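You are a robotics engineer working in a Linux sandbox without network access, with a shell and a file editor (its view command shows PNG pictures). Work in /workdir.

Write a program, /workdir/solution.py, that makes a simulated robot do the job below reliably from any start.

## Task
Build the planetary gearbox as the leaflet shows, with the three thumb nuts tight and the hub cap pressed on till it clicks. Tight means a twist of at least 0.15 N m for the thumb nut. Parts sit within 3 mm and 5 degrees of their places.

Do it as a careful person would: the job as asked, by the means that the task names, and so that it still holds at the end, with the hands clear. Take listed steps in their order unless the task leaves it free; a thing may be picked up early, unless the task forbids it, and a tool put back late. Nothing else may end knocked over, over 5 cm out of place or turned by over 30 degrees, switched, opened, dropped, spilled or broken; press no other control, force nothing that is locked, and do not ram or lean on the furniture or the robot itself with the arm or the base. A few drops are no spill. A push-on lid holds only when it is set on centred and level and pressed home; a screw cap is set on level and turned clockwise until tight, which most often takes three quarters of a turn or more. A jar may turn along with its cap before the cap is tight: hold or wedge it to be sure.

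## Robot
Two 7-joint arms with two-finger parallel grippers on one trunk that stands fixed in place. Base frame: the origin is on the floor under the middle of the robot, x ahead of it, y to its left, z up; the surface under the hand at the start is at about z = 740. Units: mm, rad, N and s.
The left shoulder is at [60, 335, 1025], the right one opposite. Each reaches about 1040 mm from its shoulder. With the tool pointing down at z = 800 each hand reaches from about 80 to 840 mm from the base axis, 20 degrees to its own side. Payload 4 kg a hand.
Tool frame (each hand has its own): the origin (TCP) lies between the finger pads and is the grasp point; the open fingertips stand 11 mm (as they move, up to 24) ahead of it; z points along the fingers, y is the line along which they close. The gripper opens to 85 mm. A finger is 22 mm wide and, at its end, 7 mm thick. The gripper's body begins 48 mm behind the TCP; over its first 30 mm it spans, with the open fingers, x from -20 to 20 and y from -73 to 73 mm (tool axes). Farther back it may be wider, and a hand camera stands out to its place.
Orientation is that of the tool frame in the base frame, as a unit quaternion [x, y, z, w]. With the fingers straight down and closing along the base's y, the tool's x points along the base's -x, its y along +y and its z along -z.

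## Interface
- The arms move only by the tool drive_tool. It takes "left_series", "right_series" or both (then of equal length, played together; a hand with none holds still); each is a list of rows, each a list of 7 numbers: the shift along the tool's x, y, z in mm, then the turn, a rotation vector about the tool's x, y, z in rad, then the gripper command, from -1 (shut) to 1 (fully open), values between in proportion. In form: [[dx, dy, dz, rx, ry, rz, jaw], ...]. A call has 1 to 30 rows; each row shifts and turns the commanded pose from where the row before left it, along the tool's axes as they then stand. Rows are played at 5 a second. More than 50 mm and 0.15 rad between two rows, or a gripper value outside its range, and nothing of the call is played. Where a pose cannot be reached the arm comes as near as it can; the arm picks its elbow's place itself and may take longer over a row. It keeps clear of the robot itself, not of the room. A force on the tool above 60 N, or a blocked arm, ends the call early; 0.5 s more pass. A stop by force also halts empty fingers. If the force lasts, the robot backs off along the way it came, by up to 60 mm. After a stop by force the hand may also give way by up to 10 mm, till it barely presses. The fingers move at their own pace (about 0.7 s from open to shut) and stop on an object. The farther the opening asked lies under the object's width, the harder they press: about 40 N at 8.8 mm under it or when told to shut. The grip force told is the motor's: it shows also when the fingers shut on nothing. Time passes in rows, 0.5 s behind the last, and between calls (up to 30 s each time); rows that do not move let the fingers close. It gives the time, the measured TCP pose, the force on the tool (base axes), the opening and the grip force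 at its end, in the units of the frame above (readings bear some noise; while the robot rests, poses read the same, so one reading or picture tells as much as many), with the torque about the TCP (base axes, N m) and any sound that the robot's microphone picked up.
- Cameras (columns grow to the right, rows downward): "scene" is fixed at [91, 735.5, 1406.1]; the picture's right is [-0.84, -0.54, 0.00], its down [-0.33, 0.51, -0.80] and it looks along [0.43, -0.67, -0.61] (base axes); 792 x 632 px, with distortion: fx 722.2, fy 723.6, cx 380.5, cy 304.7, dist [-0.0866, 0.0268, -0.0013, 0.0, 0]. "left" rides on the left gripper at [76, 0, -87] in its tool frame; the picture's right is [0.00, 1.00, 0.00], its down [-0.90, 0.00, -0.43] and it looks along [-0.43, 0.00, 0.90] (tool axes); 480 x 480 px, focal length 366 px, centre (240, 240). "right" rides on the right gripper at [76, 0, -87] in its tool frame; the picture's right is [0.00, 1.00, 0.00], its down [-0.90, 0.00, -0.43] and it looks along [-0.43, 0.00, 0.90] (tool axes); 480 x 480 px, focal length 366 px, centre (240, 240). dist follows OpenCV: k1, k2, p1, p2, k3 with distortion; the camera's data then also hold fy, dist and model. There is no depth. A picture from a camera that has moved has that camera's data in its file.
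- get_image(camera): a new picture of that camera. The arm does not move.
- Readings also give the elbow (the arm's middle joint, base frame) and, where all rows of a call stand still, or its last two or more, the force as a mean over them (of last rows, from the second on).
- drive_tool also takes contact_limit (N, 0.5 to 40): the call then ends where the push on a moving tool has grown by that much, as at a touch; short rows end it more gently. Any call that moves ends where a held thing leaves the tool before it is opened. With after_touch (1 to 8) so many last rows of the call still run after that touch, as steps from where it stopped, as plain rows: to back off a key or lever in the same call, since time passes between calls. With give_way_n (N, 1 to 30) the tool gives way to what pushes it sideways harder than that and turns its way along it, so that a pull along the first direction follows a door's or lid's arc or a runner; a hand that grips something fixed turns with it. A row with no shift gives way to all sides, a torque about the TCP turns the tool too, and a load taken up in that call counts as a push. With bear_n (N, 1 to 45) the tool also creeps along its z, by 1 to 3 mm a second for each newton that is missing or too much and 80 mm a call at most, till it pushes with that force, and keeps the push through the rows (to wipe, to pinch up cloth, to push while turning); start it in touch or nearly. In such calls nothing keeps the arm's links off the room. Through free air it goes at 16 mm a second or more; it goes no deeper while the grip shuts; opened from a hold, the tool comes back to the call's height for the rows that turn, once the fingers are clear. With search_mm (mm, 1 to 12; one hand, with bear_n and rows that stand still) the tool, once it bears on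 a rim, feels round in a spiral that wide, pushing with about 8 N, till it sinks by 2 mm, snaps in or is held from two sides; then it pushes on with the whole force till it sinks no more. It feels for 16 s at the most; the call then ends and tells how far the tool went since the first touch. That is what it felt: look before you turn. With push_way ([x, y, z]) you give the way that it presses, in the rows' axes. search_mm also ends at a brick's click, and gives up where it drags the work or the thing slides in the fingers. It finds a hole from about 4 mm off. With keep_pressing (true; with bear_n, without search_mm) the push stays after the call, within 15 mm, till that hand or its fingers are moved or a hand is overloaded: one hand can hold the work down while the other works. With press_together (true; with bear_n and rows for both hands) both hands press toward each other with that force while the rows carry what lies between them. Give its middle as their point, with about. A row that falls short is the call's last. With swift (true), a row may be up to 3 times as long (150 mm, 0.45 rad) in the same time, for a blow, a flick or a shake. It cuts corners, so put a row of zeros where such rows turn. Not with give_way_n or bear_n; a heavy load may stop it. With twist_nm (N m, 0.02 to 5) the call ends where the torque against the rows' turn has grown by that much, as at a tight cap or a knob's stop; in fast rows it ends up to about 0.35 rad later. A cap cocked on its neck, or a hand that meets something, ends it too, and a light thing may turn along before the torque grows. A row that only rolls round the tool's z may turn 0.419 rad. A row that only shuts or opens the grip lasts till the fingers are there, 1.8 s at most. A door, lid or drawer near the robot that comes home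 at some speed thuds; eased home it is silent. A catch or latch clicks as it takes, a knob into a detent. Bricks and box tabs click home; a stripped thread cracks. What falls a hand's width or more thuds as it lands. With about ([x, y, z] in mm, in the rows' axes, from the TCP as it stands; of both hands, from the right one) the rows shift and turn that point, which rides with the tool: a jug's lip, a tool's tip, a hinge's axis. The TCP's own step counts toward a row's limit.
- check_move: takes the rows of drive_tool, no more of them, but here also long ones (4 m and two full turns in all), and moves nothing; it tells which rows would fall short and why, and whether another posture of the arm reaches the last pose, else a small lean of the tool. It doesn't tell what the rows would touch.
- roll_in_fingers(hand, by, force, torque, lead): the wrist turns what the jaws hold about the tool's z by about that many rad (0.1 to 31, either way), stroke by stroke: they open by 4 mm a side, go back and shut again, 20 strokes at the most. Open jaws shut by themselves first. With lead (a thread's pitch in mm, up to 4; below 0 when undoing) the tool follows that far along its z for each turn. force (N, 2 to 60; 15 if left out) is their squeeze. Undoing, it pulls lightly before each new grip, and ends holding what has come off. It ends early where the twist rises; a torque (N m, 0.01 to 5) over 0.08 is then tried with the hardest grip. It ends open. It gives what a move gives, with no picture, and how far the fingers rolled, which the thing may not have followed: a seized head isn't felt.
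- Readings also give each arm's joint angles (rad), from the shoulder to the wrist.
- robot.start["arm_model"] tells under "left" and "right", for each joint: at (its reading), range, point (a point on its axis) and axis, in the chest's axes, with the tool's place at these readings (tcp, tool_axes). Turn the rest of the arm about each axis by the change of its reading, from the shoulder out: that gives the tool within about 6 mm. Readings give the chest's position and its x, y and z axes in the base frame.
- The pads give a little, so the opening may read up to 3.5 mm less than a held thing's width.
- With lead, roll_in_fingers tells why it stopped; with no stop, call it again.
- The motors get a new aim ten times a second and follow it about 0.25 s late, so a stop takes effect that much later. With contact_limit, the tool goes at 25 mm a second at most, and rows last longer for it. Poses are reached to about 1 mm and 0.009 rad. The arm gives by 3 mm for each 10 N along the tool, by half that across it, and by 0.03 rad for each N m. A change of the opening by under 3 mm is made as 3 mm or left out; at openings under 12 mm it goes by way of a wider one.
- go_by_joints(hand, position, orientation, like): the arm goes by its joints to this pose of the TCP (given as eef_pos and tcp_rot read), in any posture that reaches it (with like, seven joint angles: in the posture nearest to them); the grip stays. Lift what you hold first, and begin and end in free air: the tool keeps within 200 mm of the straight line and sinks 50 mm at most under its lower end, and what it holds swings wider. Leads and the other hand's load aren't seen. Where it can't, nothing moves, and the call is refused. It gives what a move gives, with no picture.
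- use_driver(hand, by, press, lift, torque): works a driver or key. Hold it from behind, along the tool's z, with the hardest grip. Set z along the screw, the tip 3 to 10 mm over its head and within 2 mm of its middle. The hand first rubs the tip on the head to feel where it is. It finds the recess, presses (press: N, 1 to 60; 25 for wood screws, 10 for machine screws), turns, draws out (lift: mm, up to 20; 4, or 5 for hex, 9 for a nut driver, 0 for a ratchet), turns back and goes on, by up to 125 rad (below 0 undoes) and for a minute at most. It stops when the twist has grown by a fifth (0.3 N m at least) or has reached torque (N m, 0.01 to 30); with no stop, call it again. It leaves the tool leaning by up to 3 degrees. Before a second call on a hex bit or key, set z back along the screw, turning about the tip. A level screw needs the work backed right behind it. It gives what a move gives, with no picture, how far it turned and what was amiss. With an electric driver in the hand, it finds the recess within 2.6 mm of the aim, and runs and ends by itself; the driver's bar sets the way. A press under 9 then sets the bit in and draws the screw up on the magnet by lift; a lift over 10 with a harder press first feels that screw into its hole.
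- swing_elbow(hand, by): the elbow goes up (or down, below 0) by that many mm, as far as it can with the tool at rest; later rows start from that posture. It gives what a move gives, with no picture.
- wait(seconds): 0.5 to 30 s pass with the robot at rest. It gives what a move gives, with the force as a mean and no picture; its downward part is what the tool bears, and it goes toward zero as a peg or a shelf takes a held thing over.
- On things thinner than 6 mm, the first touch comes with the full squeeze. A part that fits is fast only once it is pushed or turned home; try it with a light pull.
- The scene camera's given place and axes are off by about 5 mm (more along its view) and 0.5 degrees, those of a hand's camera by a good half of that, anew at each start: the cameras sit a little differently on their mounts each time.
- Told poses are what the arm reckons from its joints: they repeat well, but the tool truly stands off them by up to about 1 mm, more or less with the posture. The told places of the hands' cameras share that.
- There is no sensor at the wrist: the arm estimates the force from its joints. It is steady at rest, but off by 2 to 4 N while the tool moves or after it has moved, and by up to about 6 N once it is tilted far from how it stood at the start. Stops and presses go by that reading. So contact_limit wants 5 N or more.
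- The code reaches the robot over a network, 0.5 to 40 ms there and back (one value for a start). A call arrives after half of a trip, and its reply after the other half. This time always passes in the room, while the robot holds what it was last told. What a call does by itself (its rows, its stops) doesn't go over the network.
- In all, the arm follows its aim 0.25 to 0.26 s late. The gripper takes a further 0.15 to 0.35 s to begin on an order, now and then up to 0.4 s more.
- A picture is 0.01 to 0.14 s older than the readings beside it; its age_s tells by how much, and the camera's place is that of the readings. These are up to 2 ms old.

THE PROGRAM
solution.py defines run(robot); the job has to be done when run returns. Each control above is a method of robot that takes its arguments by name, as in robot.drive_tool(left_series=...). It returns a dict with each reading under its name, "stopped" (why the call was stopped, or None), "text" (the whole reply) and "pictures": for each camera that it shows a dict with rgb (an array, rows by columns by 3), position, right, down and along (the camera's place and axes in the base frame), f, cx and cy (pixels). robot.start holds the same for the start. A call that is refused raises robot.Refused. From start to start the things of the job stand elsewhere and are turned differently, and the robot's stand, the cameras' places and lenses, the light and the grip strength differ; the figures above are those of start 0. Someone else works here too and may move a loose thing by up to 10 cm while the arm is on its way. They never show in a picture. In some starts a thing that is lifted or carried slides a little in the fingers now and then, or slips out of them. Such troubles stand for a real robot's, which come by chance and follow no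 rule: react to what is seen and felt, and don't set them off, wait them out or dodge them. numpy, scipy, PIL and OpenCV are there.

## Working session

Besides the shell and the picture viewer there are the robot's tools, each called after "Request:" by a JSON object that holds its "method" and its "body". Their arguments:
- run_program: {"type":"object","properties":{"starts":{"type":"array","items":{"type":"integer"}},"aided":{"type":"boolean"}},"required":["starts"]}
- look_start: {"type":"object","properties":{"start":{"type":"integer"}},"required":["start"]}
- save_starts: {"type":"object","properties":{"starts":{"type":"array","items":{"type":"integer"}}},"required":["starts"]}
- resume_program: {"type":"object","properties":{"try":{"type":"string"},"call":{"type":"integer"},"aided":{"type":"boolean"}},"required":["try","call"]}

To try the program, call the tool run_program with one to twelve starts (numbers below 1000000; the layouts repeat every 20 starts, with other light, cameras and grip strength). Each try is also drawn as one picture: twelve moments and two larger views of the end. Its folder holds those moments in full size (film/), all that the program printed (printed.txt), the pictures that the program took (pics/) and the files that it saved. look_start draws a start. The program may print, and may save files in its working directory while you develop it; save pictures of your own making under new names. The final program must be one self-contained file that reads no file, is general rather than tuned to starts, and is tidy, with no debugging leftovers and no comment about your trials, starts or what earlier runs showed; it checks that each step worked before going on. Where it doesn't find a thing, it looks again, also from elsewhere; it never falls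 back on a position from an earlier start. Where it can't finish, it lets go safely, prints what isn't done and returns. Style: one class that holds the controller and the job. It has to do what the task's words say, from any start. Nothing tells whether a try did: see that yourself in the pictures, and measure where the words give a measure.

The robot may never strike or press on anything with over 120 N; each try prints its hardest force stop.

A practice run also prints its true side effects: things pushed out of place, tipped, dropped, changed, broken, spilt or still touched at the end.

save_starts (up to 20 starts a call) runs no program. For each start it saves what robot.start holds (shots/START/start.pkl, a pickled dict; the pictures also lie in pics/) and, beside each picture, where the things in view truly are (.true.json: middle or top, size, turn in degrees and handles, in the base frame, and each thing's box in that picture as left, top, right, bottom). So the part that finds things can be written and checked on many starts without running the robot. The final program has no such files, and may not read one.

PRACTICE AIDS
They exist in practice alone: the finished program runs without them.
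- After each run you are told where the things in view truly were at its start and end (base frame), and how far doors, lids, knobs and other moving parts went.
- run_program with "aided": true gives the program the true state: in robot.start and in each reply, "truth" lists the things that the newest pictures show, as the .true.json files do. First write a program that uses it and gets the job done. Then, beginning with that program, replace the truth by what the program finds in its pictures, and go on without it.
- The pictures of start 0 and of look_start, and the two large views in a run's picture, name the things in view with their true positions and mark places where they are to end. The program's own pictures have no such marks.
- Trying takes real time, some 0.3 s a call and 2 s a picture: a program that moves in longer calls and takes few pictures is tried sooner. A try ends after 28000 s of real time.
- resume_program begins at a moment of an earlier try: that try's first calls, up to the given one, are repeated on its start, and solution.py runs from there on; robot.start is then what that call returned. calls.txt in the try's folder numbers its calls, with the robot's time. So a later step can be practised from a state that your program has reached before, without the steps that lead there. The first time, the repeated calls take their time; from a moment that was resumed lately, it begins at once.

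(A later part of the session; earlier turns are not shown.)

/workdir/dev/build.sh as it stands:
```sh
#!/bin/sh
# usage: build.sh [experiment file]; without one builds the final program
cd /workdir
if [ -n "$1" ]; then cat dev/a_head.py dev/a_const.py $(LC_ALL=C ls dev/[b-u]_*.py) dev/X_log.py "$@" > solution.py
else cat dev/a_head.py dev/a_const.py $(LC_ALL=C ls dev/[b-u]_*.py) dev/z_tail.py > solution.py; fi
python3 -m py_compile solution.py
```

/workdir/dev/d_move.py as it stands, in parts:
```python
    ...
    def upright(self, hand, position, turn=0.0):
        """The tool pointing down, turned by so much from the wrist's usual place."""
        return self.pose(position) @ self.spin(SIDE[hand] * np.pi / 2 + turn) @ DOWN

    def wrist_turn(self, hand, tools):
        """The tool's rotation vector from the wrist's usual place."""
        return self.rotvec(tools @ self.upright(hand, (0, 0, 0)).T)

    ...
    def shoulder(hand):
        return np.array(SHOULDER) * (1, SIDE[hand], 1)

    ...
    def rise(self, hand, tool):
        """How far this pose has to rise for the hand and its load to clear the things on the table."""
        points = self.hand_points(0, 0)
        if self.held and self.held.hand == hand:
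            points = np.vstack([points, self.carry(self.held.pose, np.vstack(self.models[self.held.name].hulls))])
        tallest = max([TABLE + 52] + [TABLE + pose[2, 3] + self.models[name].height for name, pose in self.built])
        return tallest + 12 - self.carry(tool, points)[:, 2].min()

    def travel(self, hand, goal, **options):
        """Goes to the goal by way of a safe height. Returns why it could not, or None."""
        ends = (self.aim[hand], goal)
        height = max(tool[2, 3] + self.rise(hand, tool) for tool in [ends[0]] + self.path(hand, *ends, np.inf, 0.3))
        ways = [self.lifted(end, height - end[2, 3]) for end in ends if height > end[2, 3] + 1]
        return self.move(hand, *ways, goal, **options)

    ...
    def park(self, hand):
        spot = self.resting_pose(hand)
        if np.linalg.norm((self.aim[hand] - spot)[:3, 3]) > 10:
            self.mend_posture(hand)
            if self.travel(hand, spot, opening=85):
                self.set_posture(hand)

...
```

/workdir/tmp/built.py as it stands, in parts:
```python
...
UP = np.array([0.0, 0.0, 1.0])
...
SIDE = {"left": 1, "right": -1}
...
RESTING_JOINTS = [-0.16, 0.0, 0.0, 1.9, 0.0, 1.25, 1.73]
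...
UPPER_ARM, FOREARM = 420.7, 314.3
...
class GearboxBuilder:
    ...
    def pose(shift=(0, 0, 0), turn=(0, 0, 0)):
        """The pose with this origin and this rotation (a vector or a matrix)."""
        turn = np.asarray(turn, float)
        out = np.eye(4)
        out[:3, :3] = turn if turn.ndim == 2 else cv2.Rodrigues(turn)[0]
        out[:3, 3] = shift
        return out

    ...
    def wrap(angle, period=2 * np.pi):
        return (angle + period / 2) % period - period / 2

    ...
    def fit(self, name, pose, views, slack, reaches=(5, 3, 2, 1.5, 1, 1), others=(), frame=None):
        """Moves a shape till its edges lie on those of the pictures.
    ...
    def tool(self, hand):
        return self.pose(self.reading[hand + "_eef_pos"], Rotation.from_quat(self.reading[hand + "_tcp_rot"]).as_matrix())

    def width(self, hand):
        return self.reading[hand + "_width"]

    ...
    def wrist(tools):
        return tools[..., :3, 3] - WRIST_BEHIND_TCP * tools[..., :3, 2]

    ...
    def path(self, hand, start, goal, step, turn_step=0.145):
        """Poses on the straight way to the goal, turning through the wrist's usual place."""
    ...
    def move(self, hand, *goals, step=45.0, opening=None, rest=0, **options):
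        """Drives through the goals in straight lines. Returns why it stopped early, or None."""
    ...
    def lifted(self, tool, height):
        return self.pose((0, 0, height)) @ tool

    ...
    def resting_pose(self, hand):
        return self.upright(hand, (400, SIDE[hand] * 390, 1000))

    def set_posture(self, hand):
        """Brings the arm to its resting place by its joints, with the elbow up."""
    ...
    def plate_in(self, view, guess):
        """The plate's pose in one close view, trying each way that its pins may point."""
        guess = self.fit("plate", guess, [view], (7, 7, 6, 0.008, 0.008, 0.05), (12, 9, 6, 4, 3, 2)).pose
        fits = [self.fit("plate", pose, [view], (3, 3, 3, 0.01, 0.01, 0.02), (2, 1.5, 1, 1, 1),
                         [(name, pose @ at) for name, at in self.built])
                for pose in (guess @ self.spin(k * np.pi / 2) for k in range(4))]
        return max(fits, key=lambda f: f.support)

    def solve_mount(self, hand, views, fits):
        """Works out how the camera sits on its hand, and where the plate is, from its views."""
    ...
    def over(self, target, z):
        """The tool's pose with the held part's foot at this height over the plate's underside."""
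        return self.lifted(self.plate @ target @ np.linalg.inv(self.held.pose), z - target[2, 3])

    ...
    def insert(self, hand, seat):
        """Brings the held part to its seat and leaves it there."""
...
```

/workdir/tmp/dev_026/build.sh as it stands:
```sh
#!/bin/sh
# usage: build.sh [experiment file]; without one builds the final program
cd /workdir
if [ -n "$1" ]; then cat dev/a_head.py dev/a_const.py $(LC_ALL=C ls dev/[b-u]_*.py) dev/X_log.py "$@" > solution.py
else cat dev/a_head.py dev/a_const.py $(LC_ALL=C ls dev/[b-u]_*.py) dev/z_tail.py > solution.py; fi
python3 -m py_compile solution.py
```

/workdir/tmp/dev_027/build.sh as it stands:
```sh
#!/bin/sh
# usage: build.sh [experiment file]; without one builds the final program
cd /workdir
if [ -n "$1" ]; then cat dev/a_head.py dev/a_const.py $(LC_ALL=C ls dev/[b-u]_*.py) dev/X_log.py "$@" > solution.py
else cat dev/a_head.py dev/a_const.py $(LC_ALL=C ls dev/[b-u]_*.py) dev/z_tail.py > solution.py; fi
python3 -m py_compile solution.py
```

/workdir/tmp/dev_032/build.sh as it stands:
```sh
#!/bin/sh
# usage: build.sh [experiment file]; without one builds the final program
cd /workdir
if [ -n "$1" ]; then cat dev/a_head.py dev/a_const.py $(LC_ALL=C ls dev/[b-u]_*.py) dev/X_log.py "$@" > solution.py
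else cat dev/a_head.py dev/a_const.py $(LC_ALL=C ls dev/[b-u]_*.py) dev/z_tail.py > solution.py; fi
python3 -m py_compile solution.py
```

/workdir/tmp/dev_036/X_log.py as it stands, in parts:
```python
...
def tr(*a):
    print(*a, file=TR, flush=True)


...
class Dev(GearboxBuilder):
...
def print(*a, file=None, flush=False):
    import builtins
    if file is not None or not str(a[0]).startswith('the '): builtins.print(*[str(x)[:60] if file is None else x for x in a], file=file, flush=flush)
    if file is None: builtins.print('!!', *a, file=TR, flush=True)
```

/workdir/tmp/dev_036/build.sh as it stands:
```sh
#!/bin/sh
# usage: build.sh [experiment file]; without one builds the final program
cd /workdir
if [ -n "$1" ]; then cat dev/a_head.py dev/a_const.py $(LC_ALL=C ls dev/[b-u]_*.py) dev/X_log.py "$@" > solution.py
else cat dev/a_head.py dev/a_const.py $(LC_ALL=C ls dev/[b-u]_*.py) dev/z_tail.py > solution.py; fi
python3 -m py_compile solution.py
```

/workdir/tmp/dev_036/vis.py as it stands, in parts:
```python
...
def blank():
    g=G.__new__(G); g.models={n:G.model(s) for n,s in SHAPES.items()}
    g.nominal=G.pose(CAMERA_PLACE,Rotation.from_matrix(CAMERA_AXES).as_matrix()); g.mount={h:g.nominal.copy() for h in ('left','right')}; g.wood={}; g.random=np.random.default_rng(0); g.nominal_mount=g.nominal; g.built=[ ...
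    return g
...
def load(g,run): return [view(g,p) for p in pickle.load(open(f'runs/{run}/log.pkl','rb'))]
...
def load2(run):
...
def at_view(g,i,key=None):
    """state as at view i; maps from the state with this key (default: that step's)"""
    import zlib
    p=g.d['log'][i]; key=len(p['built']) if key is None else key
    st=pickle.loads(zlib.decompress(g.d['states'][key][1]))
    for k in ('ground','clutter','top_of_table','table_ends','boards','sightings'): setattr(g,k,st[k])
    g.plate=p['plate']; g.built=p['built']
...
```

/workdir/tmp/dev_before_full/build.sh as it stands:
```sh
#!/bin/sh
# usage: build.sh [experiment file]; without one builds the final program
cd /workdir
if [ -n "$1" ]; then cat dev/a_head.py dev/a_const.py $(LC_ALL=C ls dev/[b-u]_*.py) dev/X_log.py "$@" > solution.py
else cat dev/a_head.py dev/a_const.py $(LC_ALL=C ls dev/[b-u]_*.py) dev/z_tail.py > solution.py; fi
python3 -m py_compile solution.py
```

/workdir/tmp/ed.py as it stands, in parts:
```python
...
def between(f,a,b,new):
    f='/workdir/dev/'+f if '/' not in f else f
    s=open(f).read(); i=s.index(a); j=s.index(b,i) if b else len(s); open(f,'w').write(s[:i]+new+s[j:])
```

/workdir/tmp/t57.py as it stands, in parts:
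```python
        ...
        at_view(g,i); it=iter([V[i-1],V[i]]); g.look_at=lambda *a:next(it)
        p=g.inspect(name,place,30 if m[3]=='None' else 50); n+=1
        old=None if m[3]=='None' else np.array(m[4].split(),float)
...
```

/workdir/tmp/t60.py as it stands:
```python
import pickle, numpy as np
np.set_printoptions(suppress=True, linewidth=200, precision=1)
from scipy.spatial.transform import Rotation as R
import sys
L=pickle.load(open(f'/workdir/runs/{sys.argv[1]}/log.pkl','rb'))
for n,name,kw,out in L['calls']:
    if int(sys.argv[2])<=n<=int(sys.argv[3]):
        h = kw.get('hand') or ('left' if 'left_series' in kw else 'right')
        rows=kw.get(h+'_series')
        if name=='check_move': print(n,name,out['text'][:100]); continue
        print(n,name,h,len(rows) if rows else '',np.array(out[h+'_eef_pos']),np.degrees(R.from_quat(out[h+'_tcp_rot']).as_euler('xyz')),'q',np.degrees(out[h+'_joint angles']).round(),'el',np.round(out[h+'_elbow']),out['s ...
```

```bash
cd /workdir && cat > dev/E11.py <<'E'


def run(robot):
    g = Dev(robot)
    def q(h, t): tr(t, h, g.robot.n, g.tool(h)[:3, 3], np.degrees(g.reading[h + '_joint angles']).round(), np.round(g.reading[h + '_elbow']), g.width(h))
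    real = robot.go_by_joints
    class R2:
        def __getattr__(s, n): return getattr(robot, n)
        def go_by_joints(s, **kw):
            try: out = real(**kw); tr('   gbj ok', out['t']); return out
            except robot.Refused as e: tr('   refused', str(e)[:400]); raise
    g.robot.r = R2()
    try:
        h = 'left'; g.opening[h] = 13; q(h, 'start')
        g.set_posture(h); q(h, 'mended')
    except Exception as e:
        tr('!! CRASH', traceback.format_exc())
E
sh dev/build.sh dev/E11.py
```

```text
(no output)
```

Request:
{"method": "resume_program", "body": {"try": "037_start41", "call": 886}}

```text
start 41: the program ran to its end; ended at 1183 s after 7 calls; force stops 0; side effects: gb nut2 is still touched; picture: runs/039_start41/film.png
truly, at the start (base frame, mm): gearbox plate middle [607.0, 94.0, 766.0], turned -86.0 degrees; ball bearing middle [455.0, 440.0, 758.0], turned -90.0 degrees; ball bearing middle [455.0, 380.0, 758.0], turned -90.0 degrees; ball bearing middle [455.0, 320.0, 758.0], turned -90.0 degrees; ball bearing middle [455.0, 260.0, 758.0], turned -90.0 degrees; planet gear middle [509.0, 420.0, 756.0], turned 163.0 degrees; gear spacer middle [550.0, 482.0, 758.0], turned 54.0 degrees; planet gear middle [571.0, 298.0, 756.0], turned 117.0 degrees; gear spacer middle [600.0, 237.0, 758.0], turned 12.0 degrees; planet gear middle [516.0, 226.0, 756.0], turned -170.0 degrees; gear spacer middle [621.0, 305.0, 758.0], turned 151.0 degrees; sun gear middle [667.0, 368.0, 761.0], turned 21.0 degrees; ring gear middle [605.0, -93.0, 756.0], turned -177.0 degrees; spider plate middle [649.0, -257.0, 758.0], turned -70.0 degrees; hand wheel middle [494.0, -334.0, 761.0], turned -163.0 degrees; thumb nut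 middle [501.0, -79.0, 756.0], turned 28.0 degrees
truly, at the end (base frame, mm): gearbox plate middle [607.0, 94.0, 766.0], turned -86.0 degrees; ball bearing middle [643.0, 96.0, 753.0], turned 80.0 degrees; ball bearing middle [588.0, 123.0, 753.0], turned -29.0 degrees; ball bearing middle [592.0, 61.0, 753.0], turned 102.0 degrees; ball bearing middle [608.0, 93.0, 753.0], turned -85.0 degrees; planet gear middle [592.0, 62.0, 757.0], turned -30.0 degrees; gear spacer middle [592.0, 61.0, 766.0], turned 126.0 degrees; planet gear middle [643.0, 96.0, 757.0], turned 123.0 degrees; gear spacer middle [587.0, 123.0, 766.0], turned 40.0 degrees; planet gear middle [588.0, 123.0, 757.0], turned -152.0 degrees; gear spacer middle [644.0, 96.0, 766.0], turned -117.0 degrees; sun gear middle [608.0, 93.0, 762.0], turned 52.0 degrees; ring gear middle [608.0, 94.0, 757.0], turned 178.0 degrees; spider plate middle [603.0, 101.0, 779.0], turned 34.0 degrees; hand wheel middle [494.0, -334.0, 761.0], turned -163.0 degrees; thumb nut middle [501.0, -79.0, 756.0], turned 28.0 degrees
```

```bash
cd /workdir; cat runs/039_start41/trace.txt | cut -c1-460; cat tmp/r57a.txt tmp/r57b.txt
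```

```text
start left 0 [608.  106.9 835.7] [  54.   80.   98.   72.   98. -100. -175.] [ 316.    4. 1095.] 24.8
   refused it found no way there; nothing moved
   refused it found no way there; nothing moved
   refused it found no way there; nothing moved
mended left 4 [ 400.7  390.7 1000.3] [ 53.  33.  97. 108. 147. -79. -38.] [ 209.  151. 1375.] 24.8
037_start27 300 cap old [589.08 -61.04 751.3 ] tilt 90 s0.50 new None
037_start40 232 nut old [477.38 -15.14 753.46] tilt 180 s0.60 new None
037_start41 224 spacer old [561.21 239.36 756.52] tilt 89 s0.50 new None
037_start42 27 bearing old [431.03  84.04 748.34] tilt 11 s0.83 new None
037_start42 53 bearing old [430.85 133.53 748.65] tilt 10 s0.84 new None
037_start46 188 nut old [ 416.01 -106.34  752.15] tilt 87 s0.51 new None
037_start47 365 cap old None new [626.8  317.07 751.06] tilt 89 s0.57
037_start47 376 cap old None new [626.91 317.22 749.59] tilt 90 s0.60
037_start53 131 planet old [569.03 438.91 745.33] tilt 15 s0.57 new None
037_start53 320 nut old [ 421.48 -150.89  761.28] tilt 89 s0.60 new None
037_start53 386 cap old [304.53  55.1  742.08] tilt 32 s0.63 new None
133
034_start27 153 spacer old [302.35 385.21 736.59] tilt 20 s0.49 new None
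034_start27 159 spacer old [302.26 385.28 736.92] tilt 21 s0.49 new None
034_start27 165 spacer old [302.28 385.45 735.7 ] tilt 20 s0.48 new None
034_start27 171 spacer old [302.34 385.32 736.92] tilt 21 s0.49 new None
034_start27 177 spacer old [302.4  385.48 737.12] tilt 21 s0.49 new None
034_start27 183 spacer old [302.26 385.23 736.11] tilt 20 s0.48 new None
034_start27 189 spacer old [302.28 385.38 736.21] tilt 21 s0.49 new None
034_start27 195 spacer old [306.93 380.2  736.9 ] tilt 9 s0.46 new None
034_start27 201 spacer old [338.2  189.46 756.92] tilt 18 s0.46 new None
034_start27 207 spacer old [338.54 190.65 756.74] tilt 21 s0.48 new None
034_start41 185 spacer old [459.13 382.9  737.2 ] tilt 14 s0.50 new None
034_start41 190 spacer old [438.55 378.68 735.87] tilt 30 s0.49 new None
034_start41 195 spacer old [442.52 377.96 736.23] tilt 22 s0.50 new None
034_start41 201 spacer old [444.74 262.37 741.  ] tilt 20 s0.48 new None
034_start43 150 spacer old [437.58 276.04 737.22] tilt 8 s0.50 new None
034_start48 113 bearing old None new [ 694.79 -157.91  759.65] tilt 73 s0.51
034_start53 191 spacer old [301.4  335.87 736.66] tilt 21 s0.48 new None
75
```

```bash
cd /workdir && sed -i "s/30 if m\[3\]=='None' else 50/30 if m[3]=='None' else 70/" tmp/t57.py && (python3 tmp/t57.py '037_start4[0-6]' '037_start27' '037_start53' > tmp/r57a.txt 2>&1 &) ; python3 - <<'E'
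import pickle, numpy as np
np.set_printoptions(suppress=True, linewidth=200, precision=0)
for r in ('034_start44','036_start37','037_start42','037_start45','037_start47','037_start53'):
    L=pickle.load(open(f'/workdir/runs/{r}/log.pkl','rb'))['calls']
    for k,(n,name,kw,o) in enumerate(L):
        if name=='go_by_joints' and n>4:
            h=kw['hand']; p=[c for c in L[:k] if h+'_width' in c[3]][-3:]
            print(r,n,h,'w',o[h+'_width'],np.degrees(p[-1][3][h+'_joint angles']).round(),np.round(p[-2][3][h+'_eef_pos']), np.degrees(p[-2][3][h+'_joint angles']).round(),p[-2][3]['stopped'])
E
cat > dev/E11.py <<'E'


def run(robot):
    g = Dev(robot)
    def q(h, t): tr(t, h, g.robot.n, g.tool(h)[:3, 3], np.degrees(g.reading[h + '_joint angles']).round(), np.round(g.reading[h + '_elbow']), g.width(h))
    def gbj(goal, **kw):
        try:
            g.reading = robot.go_by_joints(hand=h, position=goal[:3, 3].tolist(), orientation=Rotation.from_matrix(goal[:3, :3]).as_quat().tolist(), **kw)
            g.aim[h] = g.tool(h); q(h, '   ok'); return True
        except robot.Refused as e: tr('   refused', str(e)[:400])
    def swing():
        try: g.reading = robot.swing_elbow(hand=h, by=250); q(h, 'swung')
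        except robot.Refused as e: tr('   swing refused', str(e)[:400])
    try:
        h = 'left'; g.opening[h] = 13; q(h, 'start')
        spot = g.resting_pose(h); wrist = g.wrist(spot)
        straight = g.pose(wrist, (0, -1.0, 0)) @ g.pose(-wrist) @ spot
        g.move(h, g.lifted(g.aim[h], 90), spot); q(h, 'spot'); swing()
        if not gbj(spot, like=RESTING_JOINTS):
            g.move(h, straight); q(h, 'straight'); swing()
            if not gbj(straight, like=RESTING_JOINTS):
                like = list(g.reading[h + '_joint angles']); like[4:] = like[4] - np.pi, -like[5], g.wrap(like[6] + np.pi)
                gbj(straight, like=like)
        g.move(h, spot); q(h, 'end')
    except Exception as e:
        tr('!! CRASH', traceback.format_exc())
E
sh dev/build.sh dev/E11.py
```

```text
034_start44 512 left w 85.3 [  18.   82. -117.   74.  -90. -117.  175.] [448. -60. 874.] [  14.   82. -105.   78.  -95. -106.  175.] None
034_start44 860 right w 38.0 [-30.  57. -54.  93. -12.  64. 112.] [ 437. -106.  792.] [-28.  72. -48.  93.  -6.  54. 119.] None
034_start44 880 right w 38.4 [ -6.  62. -38.  65. -11.  95. 127.] [448. -88. 803.] [ -4.  73. -34.  63.  -7.  89. 133.] None
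034_start44 884 right w 85.3 [ 38.  28.  -5.  91.   3.  60. 100.] [420. -23. 860.] [ 39.  34.  -3.  97.   3.  50. 100.] None
034_start44 894 right w 38.0 [ 16.  57.  12.  66. -41. 107. -30.] [448. -87. 803.] [ 15.  68.  11.  65. -41. 100. -24.] None
034_start44 898 right w 85.3 [ 52.  30.  19.  89. -10.  63.  -9.] [436. -23. 859.] [ 51.  36.  18.  94. -13.  52.  -7.] None
036_start37 390 left w 85.1 [ 72.  59.  31.  43.  -7. 107.  40.] [ 369. -105.  834.] [ 76.  66.  40.  50. -17.  96.  43.] None
037_start42 814 left w 85.3 [71. 70. 32. 44. -9. 98. 40.] [390. -97. 803.] [71. 70. 32. 44. -9. 98. 40.] None
037_start45 488 left w 85.1 [  33.   77.  -82.   61. -107. -117.  175.] [387. -54. 834.] [  34.   80.  -83.   61. -104. -118.  175.] None
037_start47 791 right w 38.4 [-35.  49. -65. 119. -19.  21.  94.] [413. -44. 837.] [-31.  62. -58. 122. -15.  10. 101.] stopped in row 11 (right hand): the arm was blocked (upper arm on something outside); the commanded pose is now the measured one
037_start47 811 right w 38.4 [-35.  48. -65. 121. -21.  20.  94.] [407. -42. 839.] [-31.  62. -59. 123. -17.   8. 102.] stopped in row 11 (right hand): the arm was blocked (upper arm on something outside); the commanded pose is now the measured one
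037_start53 727 left w 26.9 [  90.   28.  -12.  130.   67.   67. -152.] [263.  37. 820.] [  92.   47.   -9.  132.   79.   61. -175.] None
```

Request:
{"method": "resume_program", "body": {"try": "037_start41", "call": 886}}

```text
start 41: the program ran to its end; ended at 1184 s after 8 calls; force stops 0; side effects: gb nut2 is still touched; picture: runs/040_start41/film.png
truly, at the start (base frame, mm): gearbox plate middle [607.0, 94.0, 766.0], turned -86.0 degrees; ball bearing middle [455.0, 440.0, 758.0], turned -90.0 degrees; ball bearing middle [455.0, 380.0, 758.0], turned -90.0 degrees; ball bearing middle [455.0, 320.0, 758.0], turned -90.0 degrees; ball bearing middle [455.0, 260.0, 758.0], turned -90.0 degrees; planet gear middle [509.0, 420.0, 756.0], turned 163.0 degrees; gear spacer middle [550.0, 482.0, 758.0], turned 54.0 degrees; planet gear middle [571.0, 298.0, 756.0], turned 117.0 degrees; gear spacer middle [600.0, 237.0, 758.0], turned 12.0 degrees; planet gear middle [516.0, 226.0, 756.0], turned -170.0 degrees; gear spacer middle [621.0, 305.0, 758.0], turned 151.0 degrees; sun gear middle [667.0, 368.0, 761.0], turned 21.0 degrees; ring gear middle [605.0, -93.0, 756.0], turned -177.0 degrees; spider plate middle [649.0, -257.0, 758.0], turned -70.0 degrees; hand wheel middle [494.0, -334.0, 761.0], turned -163.0 degrees; thumb nut middle [501.0, -79.0, 756.0], turned 28.0 degrees
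truly, at the end (base frame, mm): gearbox plate middle [607.0, 94.0, 766.0], turned -86.0 degrees; planet gear middle [592.0, 62.0, 757.0], turned -30.0 degrees; gear spacer middle [592.0, 61.0, 766.0], turned 126.0 degrees; planet gear middle [643.0, 96.0, 757.0], turned 123.0 degrees; gear spacer middle [587.0, 123.0, 766.0], turned 40.0 degrees; planet gear middle [588.0, 123.0, 757.0], turned -152.0 degrees; gear spacer middle [644.0, 96.0, 766.0], turned -117.0 degrees; sun gear middle [608.0, 93.0, 762.0], turned 52.0 degrees; ring gear middle [608.0, 94.0, 757.0], turned 178.0 degrees; spider plate middle [603.0, 101.0, 779.0], turned 34.0 degrees; hand wheel middle [494.0, -334.0, 761.0], turned -163.0 degrees; thumb nut middle [501.0, -79.0, 756.0], turned 28.0 degrees; thumb nut middle [405.0, -71.0, 749.0], turned -67.0 degrees; thumb nut middle [399.0, 389.0, 976.0], turned 165.0 degrees; hub cap middle [414.0, -332.0, 748.0], turned 155.0 degrees; parts board middle [559.0, 350.0, 750.0], turned -90.0 degrees
```

```bash
cd /workdir; cat runs/040_start41/trace.txt | cut -c1-460; cat tmp/r57a.txt
```

```text
start left 0 [608.  106.9 835.7] [  54.   80.   98.   72.   98. -100. -175.] [ 316.    4. 1095.] 24.8
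spot left 1 [607.4 108.6 880.4] [  52.   80.  107.   69.   94. -109. -175.] [ 326.   10. 1093.] 24.8
swung left 1 [607.1 108.6 880.2] [  52.   79.  106.   69.   95. -108. -175.] [ 324.   10. 1097.] 24.8
   refused it found no way there; nothing moved
straight left 2 [ 659.4  389.7 1142. ] [ 51.  18.  79. 108. 100. -32. -12.] [ 153.  232. 1423.] 24.8
swung left 2 [ 659.7  390.4 1141.8] [ 32.  10.  49. 108. 112. -20. -20.] [ 129.  296. 1439.] 24.8
   refused it found no way there; nothing moved
   refused it found no way there; nothing moved
end left 3 [ 399.3  390.1 1000.2] [ 53.  20.  83. 108. 159. -70. -53.] [ 160.  217. 1418.] 24.8
```

```bash
cd /workdir && cat > tmp/t66.py <<'E'
import pickle, numpy as np, glob, sys, zlib
from scipy.spatial.transform import Rotation as R
np.set_printoptions(suppress=True, linewidth=200, precision=0)
sys.path.insert(0,'/workdir/tmp')
import types
for f in sorted(sum((glob.glob(f'/workdir/runs/{p}/log.pkl') for p in sys.argv[1:]),[])):
    L=pickle.load(open(f,'rb')); C=[c for c in L['calls'] if 'right_elbow' in c[3] and c[0]>4]
    st=pickle.loads(zlib.decompress(L['states'][0][1])) if 0 in L['states'] else None
    if not st: continue
    wall=st['table_ends']['right']
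    k=int(np.argmin([c[3]['right_elbow'][1] for c in C])); n,name,kw,o=C[k]
    z=R.from_quat(o['right_tcp_rot']).as_matrix()[:,2]
    blocked=[c[0] for c in C if 'blocked' in str(c[3]['stopped'])]
    print(f.split('/')[-2],'wall',wall,'gap',round(wall+o['right_elbow'][1]),'#',n,np.array(o['right_eef_pos']),'z',(z*100).round(),'from',np.array(C[k-1][3]['right_eef_pos']),round(C[k-1][3]['right_elbow'][1]),'rows',len(kw.get('right_series',[])),blocked or '')
E
python3 tmp/t66.py '033*' '036*' '037*' '028*'; cat tmp/r57a.txt
```

```text
028_start22 wall 782.0 gap 290 # 859 [ 475. -599.  869.] z [   0.   -0. -100.] from [ 570. -102.  899.] -223 rows 13 
028_start24 wall 732.0 gap 290 # 950 [ 302. -495.  800.] z [  -1.   -0. -100.] from [ 303. -495.  835.] -419 rows 7 
028_start30 wall 632.0 gap 236 # 416 [ 669. -362.  850.] z [  -0.    0. -100.] from [ 399. -390. 1000.] -366 rows 8 [1085, 1126, 1170]
028_start36 wall 578.0 gap 156 # 894 [ 489. -392.  850.] z [  -0.    0. -100.] from [563.  85. 880.] -122 rows 12 
028_start38 wall 684.0 gap 287 # 1312 [ 431. -490.  850.] z [  -0.    1. -100.] from [526.  -6. 881.] -124 rows 12 
028_start39 wall 632.0 gap 206 # 858 [ 581. -452.  869.] z [   0.   -0. -100.] from [577.  48. 901.] -135 rows 13 
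033_start0 wall 634.0 gap 263 # 1044 [ 458. -430.  853.] z [   0.   -0. -100.] from [604.  37. 880.] -107 rows 12 
033_start25 wall 730.0 gap 290 # 850 [ 720. -497.  843.] z [   0.    0. -100.] from [562. -69. 882.] -248 rows 12 
033_start27 wall 582.0 gap 235 # 8 [ 399. -390. 1000.] z [   0.    0. -100.] from [ 500.   -0. 1065.] -208 rows 10 
033_start31 wall 732.0 gap 302 # 1073 [ 379. -468.  772.] z [   0.    0. -100.] from [ 379. -468.  808.] -415 rows 7 
033_start34 wall 582.0 gap 226 # 1034 [ 455. -398.  870.] z [   0.    0. -100.] from [ 401. -389. 1000.] -340 rows 5 
033_start35 wall 684.0 gap 298 # 1032 [ 362. -472.  870.] z [   0.   -0. -100.] from [567.  -9. 900.] -144 rows 13 
033_start6 wall 680.0 gap 283 # 1052 [ 334. -450.  799.] z [  -0.   -0. -100.] from [ 333. -449.  835.] -379 rows 7 
033_start9 wall 584.0 gap 202 # 1043 [ 491. -385.  852.] z [  -0.    0. -100.] from [571. 108. 881.] -88 rows 13 
036_start16 wall 582.0 gap 224 # 1023 [ 490. -392.  852.] z [  -0.    0. -100.] from [558.  85. 881.] -86 rows 12 
036_start18 wall 680.0 gap 272 # 966 [ 430. -490.  851.] z [   0.    0. -100.] from [530. -11. 880.] -141 rows 12 
036_start19 wall 634.0 gap 233 # 861 [ 582. -450.  869.] z [  -0.   -0. -100.] from [580.  43. 900.] -120 rows 12 
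036_start21 wall 582.0 gap 74 # 931 [ 491. -350.  778.] z [ 23.  30. -93.] from [ 483. -361.  811.] -503 rows 7 
036_start23 wall 680.0 gap 251 # 881 [ 487. -502.  852.] z [  -0.    0. -100.] from [641. -29. 881.] -155 rows 13 
036_start33 wall 634.0 gap 157 # 1036 [ 606. -204.  793.] z [  5.  72. -69.] from [ 575. -161.  847.] -225 rows 10 
036_start37 wall 782.0 gap 318 # 817 [ 300. -375.  772.] z [ -4.  29. -96.] from [ 301. -385.  806.] -438 rows 7 
036_start9 wall 584.0 gap 184 # 916 [ 492. -385.  852.] z [   1.    0. -100.] from [566. 104. 881.] -102 rows 13 
037_start27 wall 582.0 gap 92 # 1174 [538. -96. 790.] z [ 69.  46. -56.] from [562. -78. 770.] -477 rows 3 
037_start40 wall 632.0 gap 274 # 1354 [ 459. -430.  850.] z [   0.    1. -100.] from [607.  39. 880.] -99 rows 12 
037_start41 wall 582.0 gap 225 # 558 [ 537. -307. 1065.] z [   0.    0. -100.] from [ 538. -168. 1065.] -306 rows 5 
037_start42 wall 780.0 gap 204 # 389 [392. -98. 791.] z [ 10.  72. -68.] from [ 427. -119.  842.] -216 rows 8 
037_start45 wall 734.0 gap 114 # 884 [421. -95. 785.] z [ 28.  78. -56.] from [402. -54. 851.] -201 rows 11 
037_start46 wall 680.0 gap 58 # 883 [ 370. -108.  781.] z [  0.  84. -54.] from [370. -77. 763.] -607 rows 3 
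037_start47 wall 584.0 gap 55 # 789 [413. -44. 837.] z [ -2.  78. -62.] from [481.  83. 882.] -79 rows 13 [789, 809]
037_start53 wall 632.0 gap 201 # 1229 [294.  40. 784.] z [-42.  73. -54.] from [278.  66. 764.] -403 rows 3 
```

```bash
cd /workdir && python3 tmp/t60.py 036_start21 925 940 | cut -c1-150; echo; python3 tmp/t60.py 037_start46 876 886 | cut -c1-150;  cat tmp/r57a.txt; pgrep -f t57
```

```text
926 drive_tool right 3 [ 460.1 -337.9  868.4] [179.8   0.   90.2] q [-10.  26. -12. 110.   7.  44.  84.] el [ 241. -367. 1403.]  
928 check_move every row is in reach
929 drive_tool right 5 [ 483.  -361.1  811.3] [165.2 -16.7  95.6] q [-41.  38. -31. 119.  -8.  20. 118.] el [ 246. -503. 1360.]  
931 drive_tool right 7 [ 491.1 -350.   777.7] [165.2 -16.7  95.6] q [-38.  43. -29. 119.  -7.  14. 117.] el [ 279. -508. 1337.]  
932 drive_tool right 1 [ 491.1 -350.   777.8] [165.2 -16.7  95.6] q [-38.  43. -29. 119.  -7.  14. 117.] el [ 279. -508. 1337.]  
933 drive_tool right 3 [ 491.1 -349.9  802. ] [165.2 -16.7  95.6] q [-39.  39. -30. 118.  -7.  18. 116.] el [ 261. -500. 1353.]  
934 swing_elbow right  [ 491.2 -349.8  801.9] [165.2 -16.7  95.6] q [-22.  35.  -6. 119. -44.  25. 151.] el [ 281. -426. 1370.]  t: 1297.3
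935 drive_tool right 19 [424.2  51.6 801.7] [179.4  56.9 119.5] q [85. 76. 43. 57.  6. 86. 59.] el [ 102.   77. 1122.]  
936 drive_tool right 10 [423.8  52.4 782.8] [179.4  56.9 119.5] q [85. 78. 42. 56.  6. 86. 57.] el [ 105.   80. 1109.] stopped in row 10 (right hand):
937 drive_tool right 1 [424.   51.4 783.1] [179.4  56.9 119.5] q [85. 78. 42. 56.  6. 85. 57.] el [ 104.   80. 1109.]  
938 drive_tool right 3 [408.5  77.8 802. ] [179.4  56.9 119.5] q [85. 78. 42. 50.  6. 92. 58.] el [ 103.   80. 1109.]  
939 swing_elbow right  [408.8  78.  802.5] [179.2  56.9 119.3] q [78. 75. 21. 50. 23. 94. 48.] el [ 147.   67. 1135.]  t: 1308.2
940 drive_tool right 10 [603.6 105.2 862.7] [180.    0.  117.3] q [39. 66.  0. 29. -0. 85. 79.] el [ 363.  -95. 1199.]  

877 drive_tool right 7 [327.3 -44.4 768.6] [176.6  35.8 104.1] q [78. 53. 20. 96. 11. 58. 35.] el [ 135.    0. 1275.]  
878 drive_tool right 1 [327.6 -43.9 768.9] [176.6  35.7 104.1] q [78. 53. 20. 96. 11. 58. 35.] el [ 135.    0. 1275.]  
879 drive_tool right 3 [327.7 -43.8 792.9] [176.6  35.7 104.1] q [78. 50. 21. 96. 12. 61. 36.] el [ 132.  -13. 1292.]  
880 drive_tool right 18 [369.7 -76.9 784.6] [-179.9  -57.    89.7] q [-41.  78. -57. 130. -34.   0. 136.] el [ 366. -604. 1119.]  
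881 drive_tool right 10 [369.5 -76.8 763.3] [179.7 -57.2  90. ] q [-41.  82. -55. 129. -31.  -1. 137.] el [ 369. -607. 1092.]  
882 drive_tool right 1 [369.6 -76.9 763.3] [-179.9  -57.    89.7] q [-41.  81. -55. 129. -31.  -1. 137.] el [ 370. -607. 1093.]  
883 drive_tool right 3 [ 369.9 -108.4  780.7] [-179.9  -57.    89.7] q [-45.  76. -53. 130. -30.   6. 136.] el [ 343. -622. 1133.]  
884 swing_elbow right  [ 369.7 -107.6  780.5] [-179.9  -57.    89.7] q [-40.  70. -45. 130. -70.  14. 175.] el [ 359. -586. 1174.]  t: 1241.2
885 drive_tool right 10 [507.6 -30.5 878.9] [-179.9   -0.2   89.6] q [ 49.  41.  27.  82. -20.  62.  72.] el [ 248. -123. 1340.]  
9491
```

```bash
cd /workdir && cat > tmp/e3.py <<'E'
from ed import *
between('d_move.py','    def strain(self, hand, tools):','    def path(self, hand','''    def arm_angles(self, hand, tools):
        """For each pose, with the elbow up: how far the wrist lies from the shoulder, how far it bends,
        the sine of the part of that bend which points down, and how far its last joint turns toward its stop."""
        x, y, z = np.moveaxis(self.wrist(tools) - self.shoulder(hand), -1, 0)
        far, heading = np.sqrt(x ** 2 + y ** 2 + z ** 2), np.arctan2(y, x)
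        cosine = (far ** 2 + FOREARM ** 2 - UPPER_ARM ** 2) / (2 * far * FOREARM)
        slope = np.arcsin(z / far) - np.arccos(np.clip(cosine, -1, 1))
        forearm = np.stack([np.cos(slope) * np.cos(heading), np.cos(slope) * np.sin(heading), np.sin(slope)], -1)
        x, y, z = np.moveaxis((forearm[..., None] * tools[..., :3, :3]).sum(-2), -1, 0)
        about = SIDE[hand] * (heading - self.wrist_turn(hand, tools)[..., 2])
        return (far, np.arccos(np.clip(z, -1, 1)), (z * np.sin(slope) - tools[..., 2, 2]) / np.cos(slope),
                about + self.wrap(np.arctan2(-x, -SIDE[hand] * y) - about))

    def strain(self, hand, tools):
        """How hard each pose is for the arm: near 0 when easy, 10 at the end of its reach or close to a wall."""
        far, bend, down, twist = self.arm_angles(hand, tools)
        turn, across = np.abs(self.wrist_turn(hand, tools)[..., 2]), -SIDE[hand] * tools[..., 1, 3]
        to_wall = self.table_ends[hand] - np.maximum(SIDE[hand] * self.wrist(tools)[..., 1], -across)
        limits = [(far - 695) / 35, (280 - far) / 36, (bend - 1.7) / 0.28, (0.6 - bend) / 0.4, (0.2 - down) / 0.5,
                  (twist - 0.9) / 0.5, (turn - 2.0) / 0.9, (across - 80) / 160, (240 - to_wall) / 150, 0 * far]
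        return 10 * np.max(limits, axis=0) ** 3 + 0.15 * turn + across.clip(-100) / 200 + 0.5

''')
between('d_move.py','    def travel(self, hand, goal','    def park(self, hand):','''    def travel(self, hand, goal, **options):
        """Goes to the goal by way of a safe height. Returns why it could not, or None.

        Tilting the tool makes the elbow drift aside, so that is done in stages.
        """
        ends = (self.aim[hand], goal)
        height = max(tool[2, 3] + self.rise(hand, tool) for tool in [ends[0]] + self.path(hand, *ends, np.inf, 0.3))
        ways = [self.lifted(end, height - end[2, 3]) for end in ends]
        if ends[0][:3, 2] @ goal[:3, 2] > np.cos(0.35):
            ways = [way for way, end in zip(ways, ends) if height > end[2, 3] + 1]
            return self.move(hand, *ways, goal, **options)
        for stage in ways[:1] + self.path(hand, *ways, np.inf, 0.35):
            stopped = self.move(hand, stage, **options)
            if stopped:
                return stopped
            self.raise_elbow(hand)
        return self.move(hand, goal, **options)

    def raise_elbow(self, hand):
        """Swings the elbow back up if it has drifted to one side, where it could meet a wall."""
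        side = np.cross(UP, self.wrist(self.tool(hand)) - self.shoulder(hand))
        if abs((self.reading[hand + "_elbow"] - self.shoulder(hand)) @ side) > 70 * np.linalg.norm(side):
            with suppress(self.robot.Refused):
                self.reading = self.robot.swing_elbow(hand=hand, by=250)

    def resting_pose(self, hand):
        return self.upright(hand, (400, SIDE[hand] * 390, 1000))

    def set_posture(self, hand):
        """Brings the arm to its resting place by its joints, with the elbow up."""
        spot = self.resting_pose(hand)
        self.move(hand, self.lifted(self.aim[hand], max(930 - self.aim[hand][2, 3], 0)))
        for _ in range(2):
            try:
                self.reading = self.robot.go_by_joints(
                    hand=hand, position=spot[:3, 3].tolist(), like=RESTING_JOINTS,
                    orientation=Rotation.from_matrix(spot[:3, :3]).as_quat().tolist())
                self.aim[hand] = self.tool(hand)
                return
            except self.robot.Refused:
                self.move(hand, spot)

    def mend_posture(self, hand):
        """Raises the elbow, and turns the wrist of an empty hand back if it has flipped over."""
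        roll, bend = self.reading[hand + "_joint angles"][4:6]
        if not self.held and (bend < 0 or abs(roll) > 2.0):
            self.set_posture(hand)
        else:
            self.raise_elbow(hand)

''')
E
PYTHONPATH=tmp python3 tmp/e3.py; cat > tmp/t67.py <<'E'
__import__('sys').path.insert(0,'/workdir/dev')
from vis import *
g=blank(); np.set_printoptions(precision=0)
for f in ('037_start46','037_start41','037_start45','036_start21','036_start33'):
    C=pickle.load(open(f'runs/{f}/log.pkl','rb'))['calls']; worst=0
    for n,name,kw,o in C:
        if name!='swing_elbow': continue
        h=kw['hand']; g.reading=o; T=g.tool(h); q=np.degrees(o[h+'_joint angles'])
        far,bend,down,tw=g.arm_angles(h,T)
        side=np.cross(UP,g.wrist(T)-g.shoulder(h)); off=(o[h+'_elbow']-g.shoulder(h))@side/np.linalg.norm(side)
        if T[2,2]>-0.9: print(f,n,h,'off',round(off),q[4:],'pred bend',round(np.degrees(bend)),'down %.2f'%down,'q7',round(90+np.degrees(tw)),'strain %.1f'%g.strain(h,T))
E
python3 tmp/t67.py; cat tmp/r57a.txt
```

```text
037_start46 696 right off -22 [-58.  63. 136.] pred bend 66 down 0.43 q7 137 strain 0.0
037_start46 702 right off 42 [14. 78. 66.] pred bend 82 down 0.85 q7 59 strain 0.1
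037_start46 863 right off -60 [-64.  36. 162.] pred bend 45 down 0.22 q7 168 strain 8.0
037_start46 884 right off -219 [-70.  14. 175.] pred bend 57 down 0.02 q7 188 strain 43.2
037_start46 1051 right off -16 [ 64. -44.  -3.] pred bend 45 down -0.32 q7 176 strain 16.8
037_start46 1056 right off 108 [ 175.  -85. -132.] pred bend 89 down 0.92 q7 27 strain 0.8
037_start46 1075 right off -20 [ 96. -45. -11.] pred bend 47 down 0.06 q7 169 strain 9.5
037_start46 1080 right off 108 [ 174.  -88. -136.] pred bend 91 down 0.95 q7 22 strain 0.5
037_start46 1204 right off -37 [108. -52. -36.] pred bend 58 down 0.19 q7 146 strain 0.4
037_start46 1209 right off 120 [ 172.  -70. -129.] pred bend 74 down 0.90 q7 26 strain 0.2
037_start46 1228 right off -39 [108. -51. -16.] pred bend 57 down 0.21 q7 166 strain 6.3
037_start46 1233 right off 83 [ 174.  -81. -144.] pred bend 82 down 0.96 q7 20 strain 0.3
037_start41 445 left off -45 [17. 72. 41.] pred bend 76 down 0.86 q7 32 strain 0.1
037_start41 450 left off 62 [ 81. -42.   7.] pred bend 52 down -0.14 q7 185 strain 35.6
037_start41 470 left off -91 [ 175.  -86. -139.] pred bend 89 down 0.95 q7 23 strain 0.2
037_start45 433 right off -53 [-18.  89. 146.] pred bend 92 down 0.88 q7 154 strain 1.2
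037_start45 438 right off 61 [ 7. 70. 38.] pred bend 74 down 0.90 q7 25 strain 0.2
037_start45 480 left off 61 [-54. -60.  16.] pred bend 51 down -0.46 q7 -170 strain 24.4
037_start45 485 left off 162 [-117. -110.  175.] pred bend 89 down 0.97 q7 23 strain 0.8
037_start45 889 right off -51 [ 59. -53.  15.] pred bend 60 down -0.43 q7 190 strain 50.0
037_start45 894 right off 118 [ 173.  -68. -133.] pred bend 71 down 0.90 q7 22 strain 0.2
037_start45 913 right off -59 [ 96. -35.  -7.] pred bend 44 down 0.04 q7 174 strain 14.8
037_start45 918 right off 157 [ 175.  -65. -119.] pred bend 73 down 0.82 q7 28 strain 0.1
036_start21 939 right off 48 [23. 94. 48.] pred bend 100 down 0.75 q7 40 strain 1.0
036_start33 294 left off -58 [73. 32. 26.] pred bend 44 down 0.14 q7 22 strain 0.1
036_start33 1041 right off -19 [-55.  56. 141.] pred bend 58 down 0.44 q7 143 strain 0.0
036_start33 1046 right off 60 [47. 41. 54.] pred bend 51 down 0.37 q7 45 strain 0.1
037_start42 53 bearing old [430.85 133.53 748.65] tilt 10 s0.84 new [430.79 134.8  749.11] tilt 0 s0.82
```

```bash
cd /workdir && cat > tmp/t68.py <<'E'
__import__('sys').path.insert(0,'/workdir/dev')
from vis import *
import built as B
real=B.least_squares; res=[]
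def ls(f,x):
    r=real(f,x); res.append(r); return r
B.least_squares=ls
for run in sorted(glob.glob('runs/03[36]*')):
    g,V=load2(run[5:]); out=[]
    for i in (3,11):
        h=V[i].hand; g.mount[h]=g.nominal.copy(); P=g.d['log'][i]['plate']; fits=[]
        for k in range(4):
            fits.append(g.plate_in(V[i+k],fits[-1].pose if fits else P))
        g.solve_mount(h,V[i:i+4],fits); r=res[-1]
        out.append(f'{h} s{min(f.support for f in fits):.2f} cost {r.cost:.1f} max {np.abs(r.fun[:-12]).max()*.5:.2f}')
    at_view(g,19); bs=[g.fit('board',b,V[i:i+4],(6,6,.1,1e-4,1e-4,.04),(1.5,)).support for b,i in zip(g.boards,(7,15) if V[7].hand=='left' else (15,7))]
    print(run[5:],*out,np.array(bs),flush=True)
E
python3 tmp/t68.py; cat tmp/r57a.txt
```

```text
033_start0 left s0.68 cost 3.2 max 0.34 right s0.60 cost 5.2 max 0.45 [0.68 0.69]
033_start25 left s0.67 cost 2.2 max 0.29 right s0.61 cost 3.5 max 0.34 [0.66 0.6 ]
033_start27 left s0.68 cost 11.0 max 0.40 right s0.63 cost 2.0 max 0.29 [0.7  0.63]
033_start31 left s0.68 cost 4.6 max 0.41 right s0.62 cost 3.8 max 0.33 [0.76 0.65]
033_start34 left s0.70 cost 3.8 max 0.33 right s0.58 cost 2.1 max 0.23 [0.7  0.64]
033_start35 left s0.67 cost 3.9 max 0.28 right s0.62 cost 4.7 max 0.44 [0.67 0.68]
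033_start6 left s0.61 cost 2.5 max 0.30 right s0.65 cost 4.2 max 0.37 [0.62 0.64]
033_start9 left s0.61 cost 9.1 max 0.57 right s0.64 cost 3.9 max 0.33 [0.66 0.71]
036_start16 left s0.67 cost 3.7 max 0.49 right s0.63 cost 2.9 max 0.37 [0.63 0.69]
036_start18 left s0.65 cost 3.7 max 0.29 right s0.67 cost 4.5 max 0.43 [0.67 0.63]
036_start19 left s0.67 cost 4.3 max 0.41 right s0.61 cost 5.4 max 0.40 [0.7  0.61]
036_start21 left s0.73 cost 1.8 max 0.27 right s0.68 cost 23.4 max 0.86 [0.73 0.72]
036_start23 left s0.69 cost 2.2 max 0.26 right s0.69 cost 2.8 max 0.28 [0.73 0.67]
036_start33 left s0.62 cost 18.8 max 1.06 right s0.64 cost 4.4 max 0.41 [0.58 0.75]
036_start37 left s0.67 cost 15.6 max 0.86 right s0.63 cost 3.7 max 0.41 [0.59 0.66]
036_start9 left s0.62 cost 5.8 max 0.54 right s0.64 cost 2.3 max 0.30 [0.64 0.71]
037_start42 53 bearing old [430.85 133.53 748.65] tilt 10 s0.84 new [430.79 134.8  749.11] tilt 0 s0.82
```

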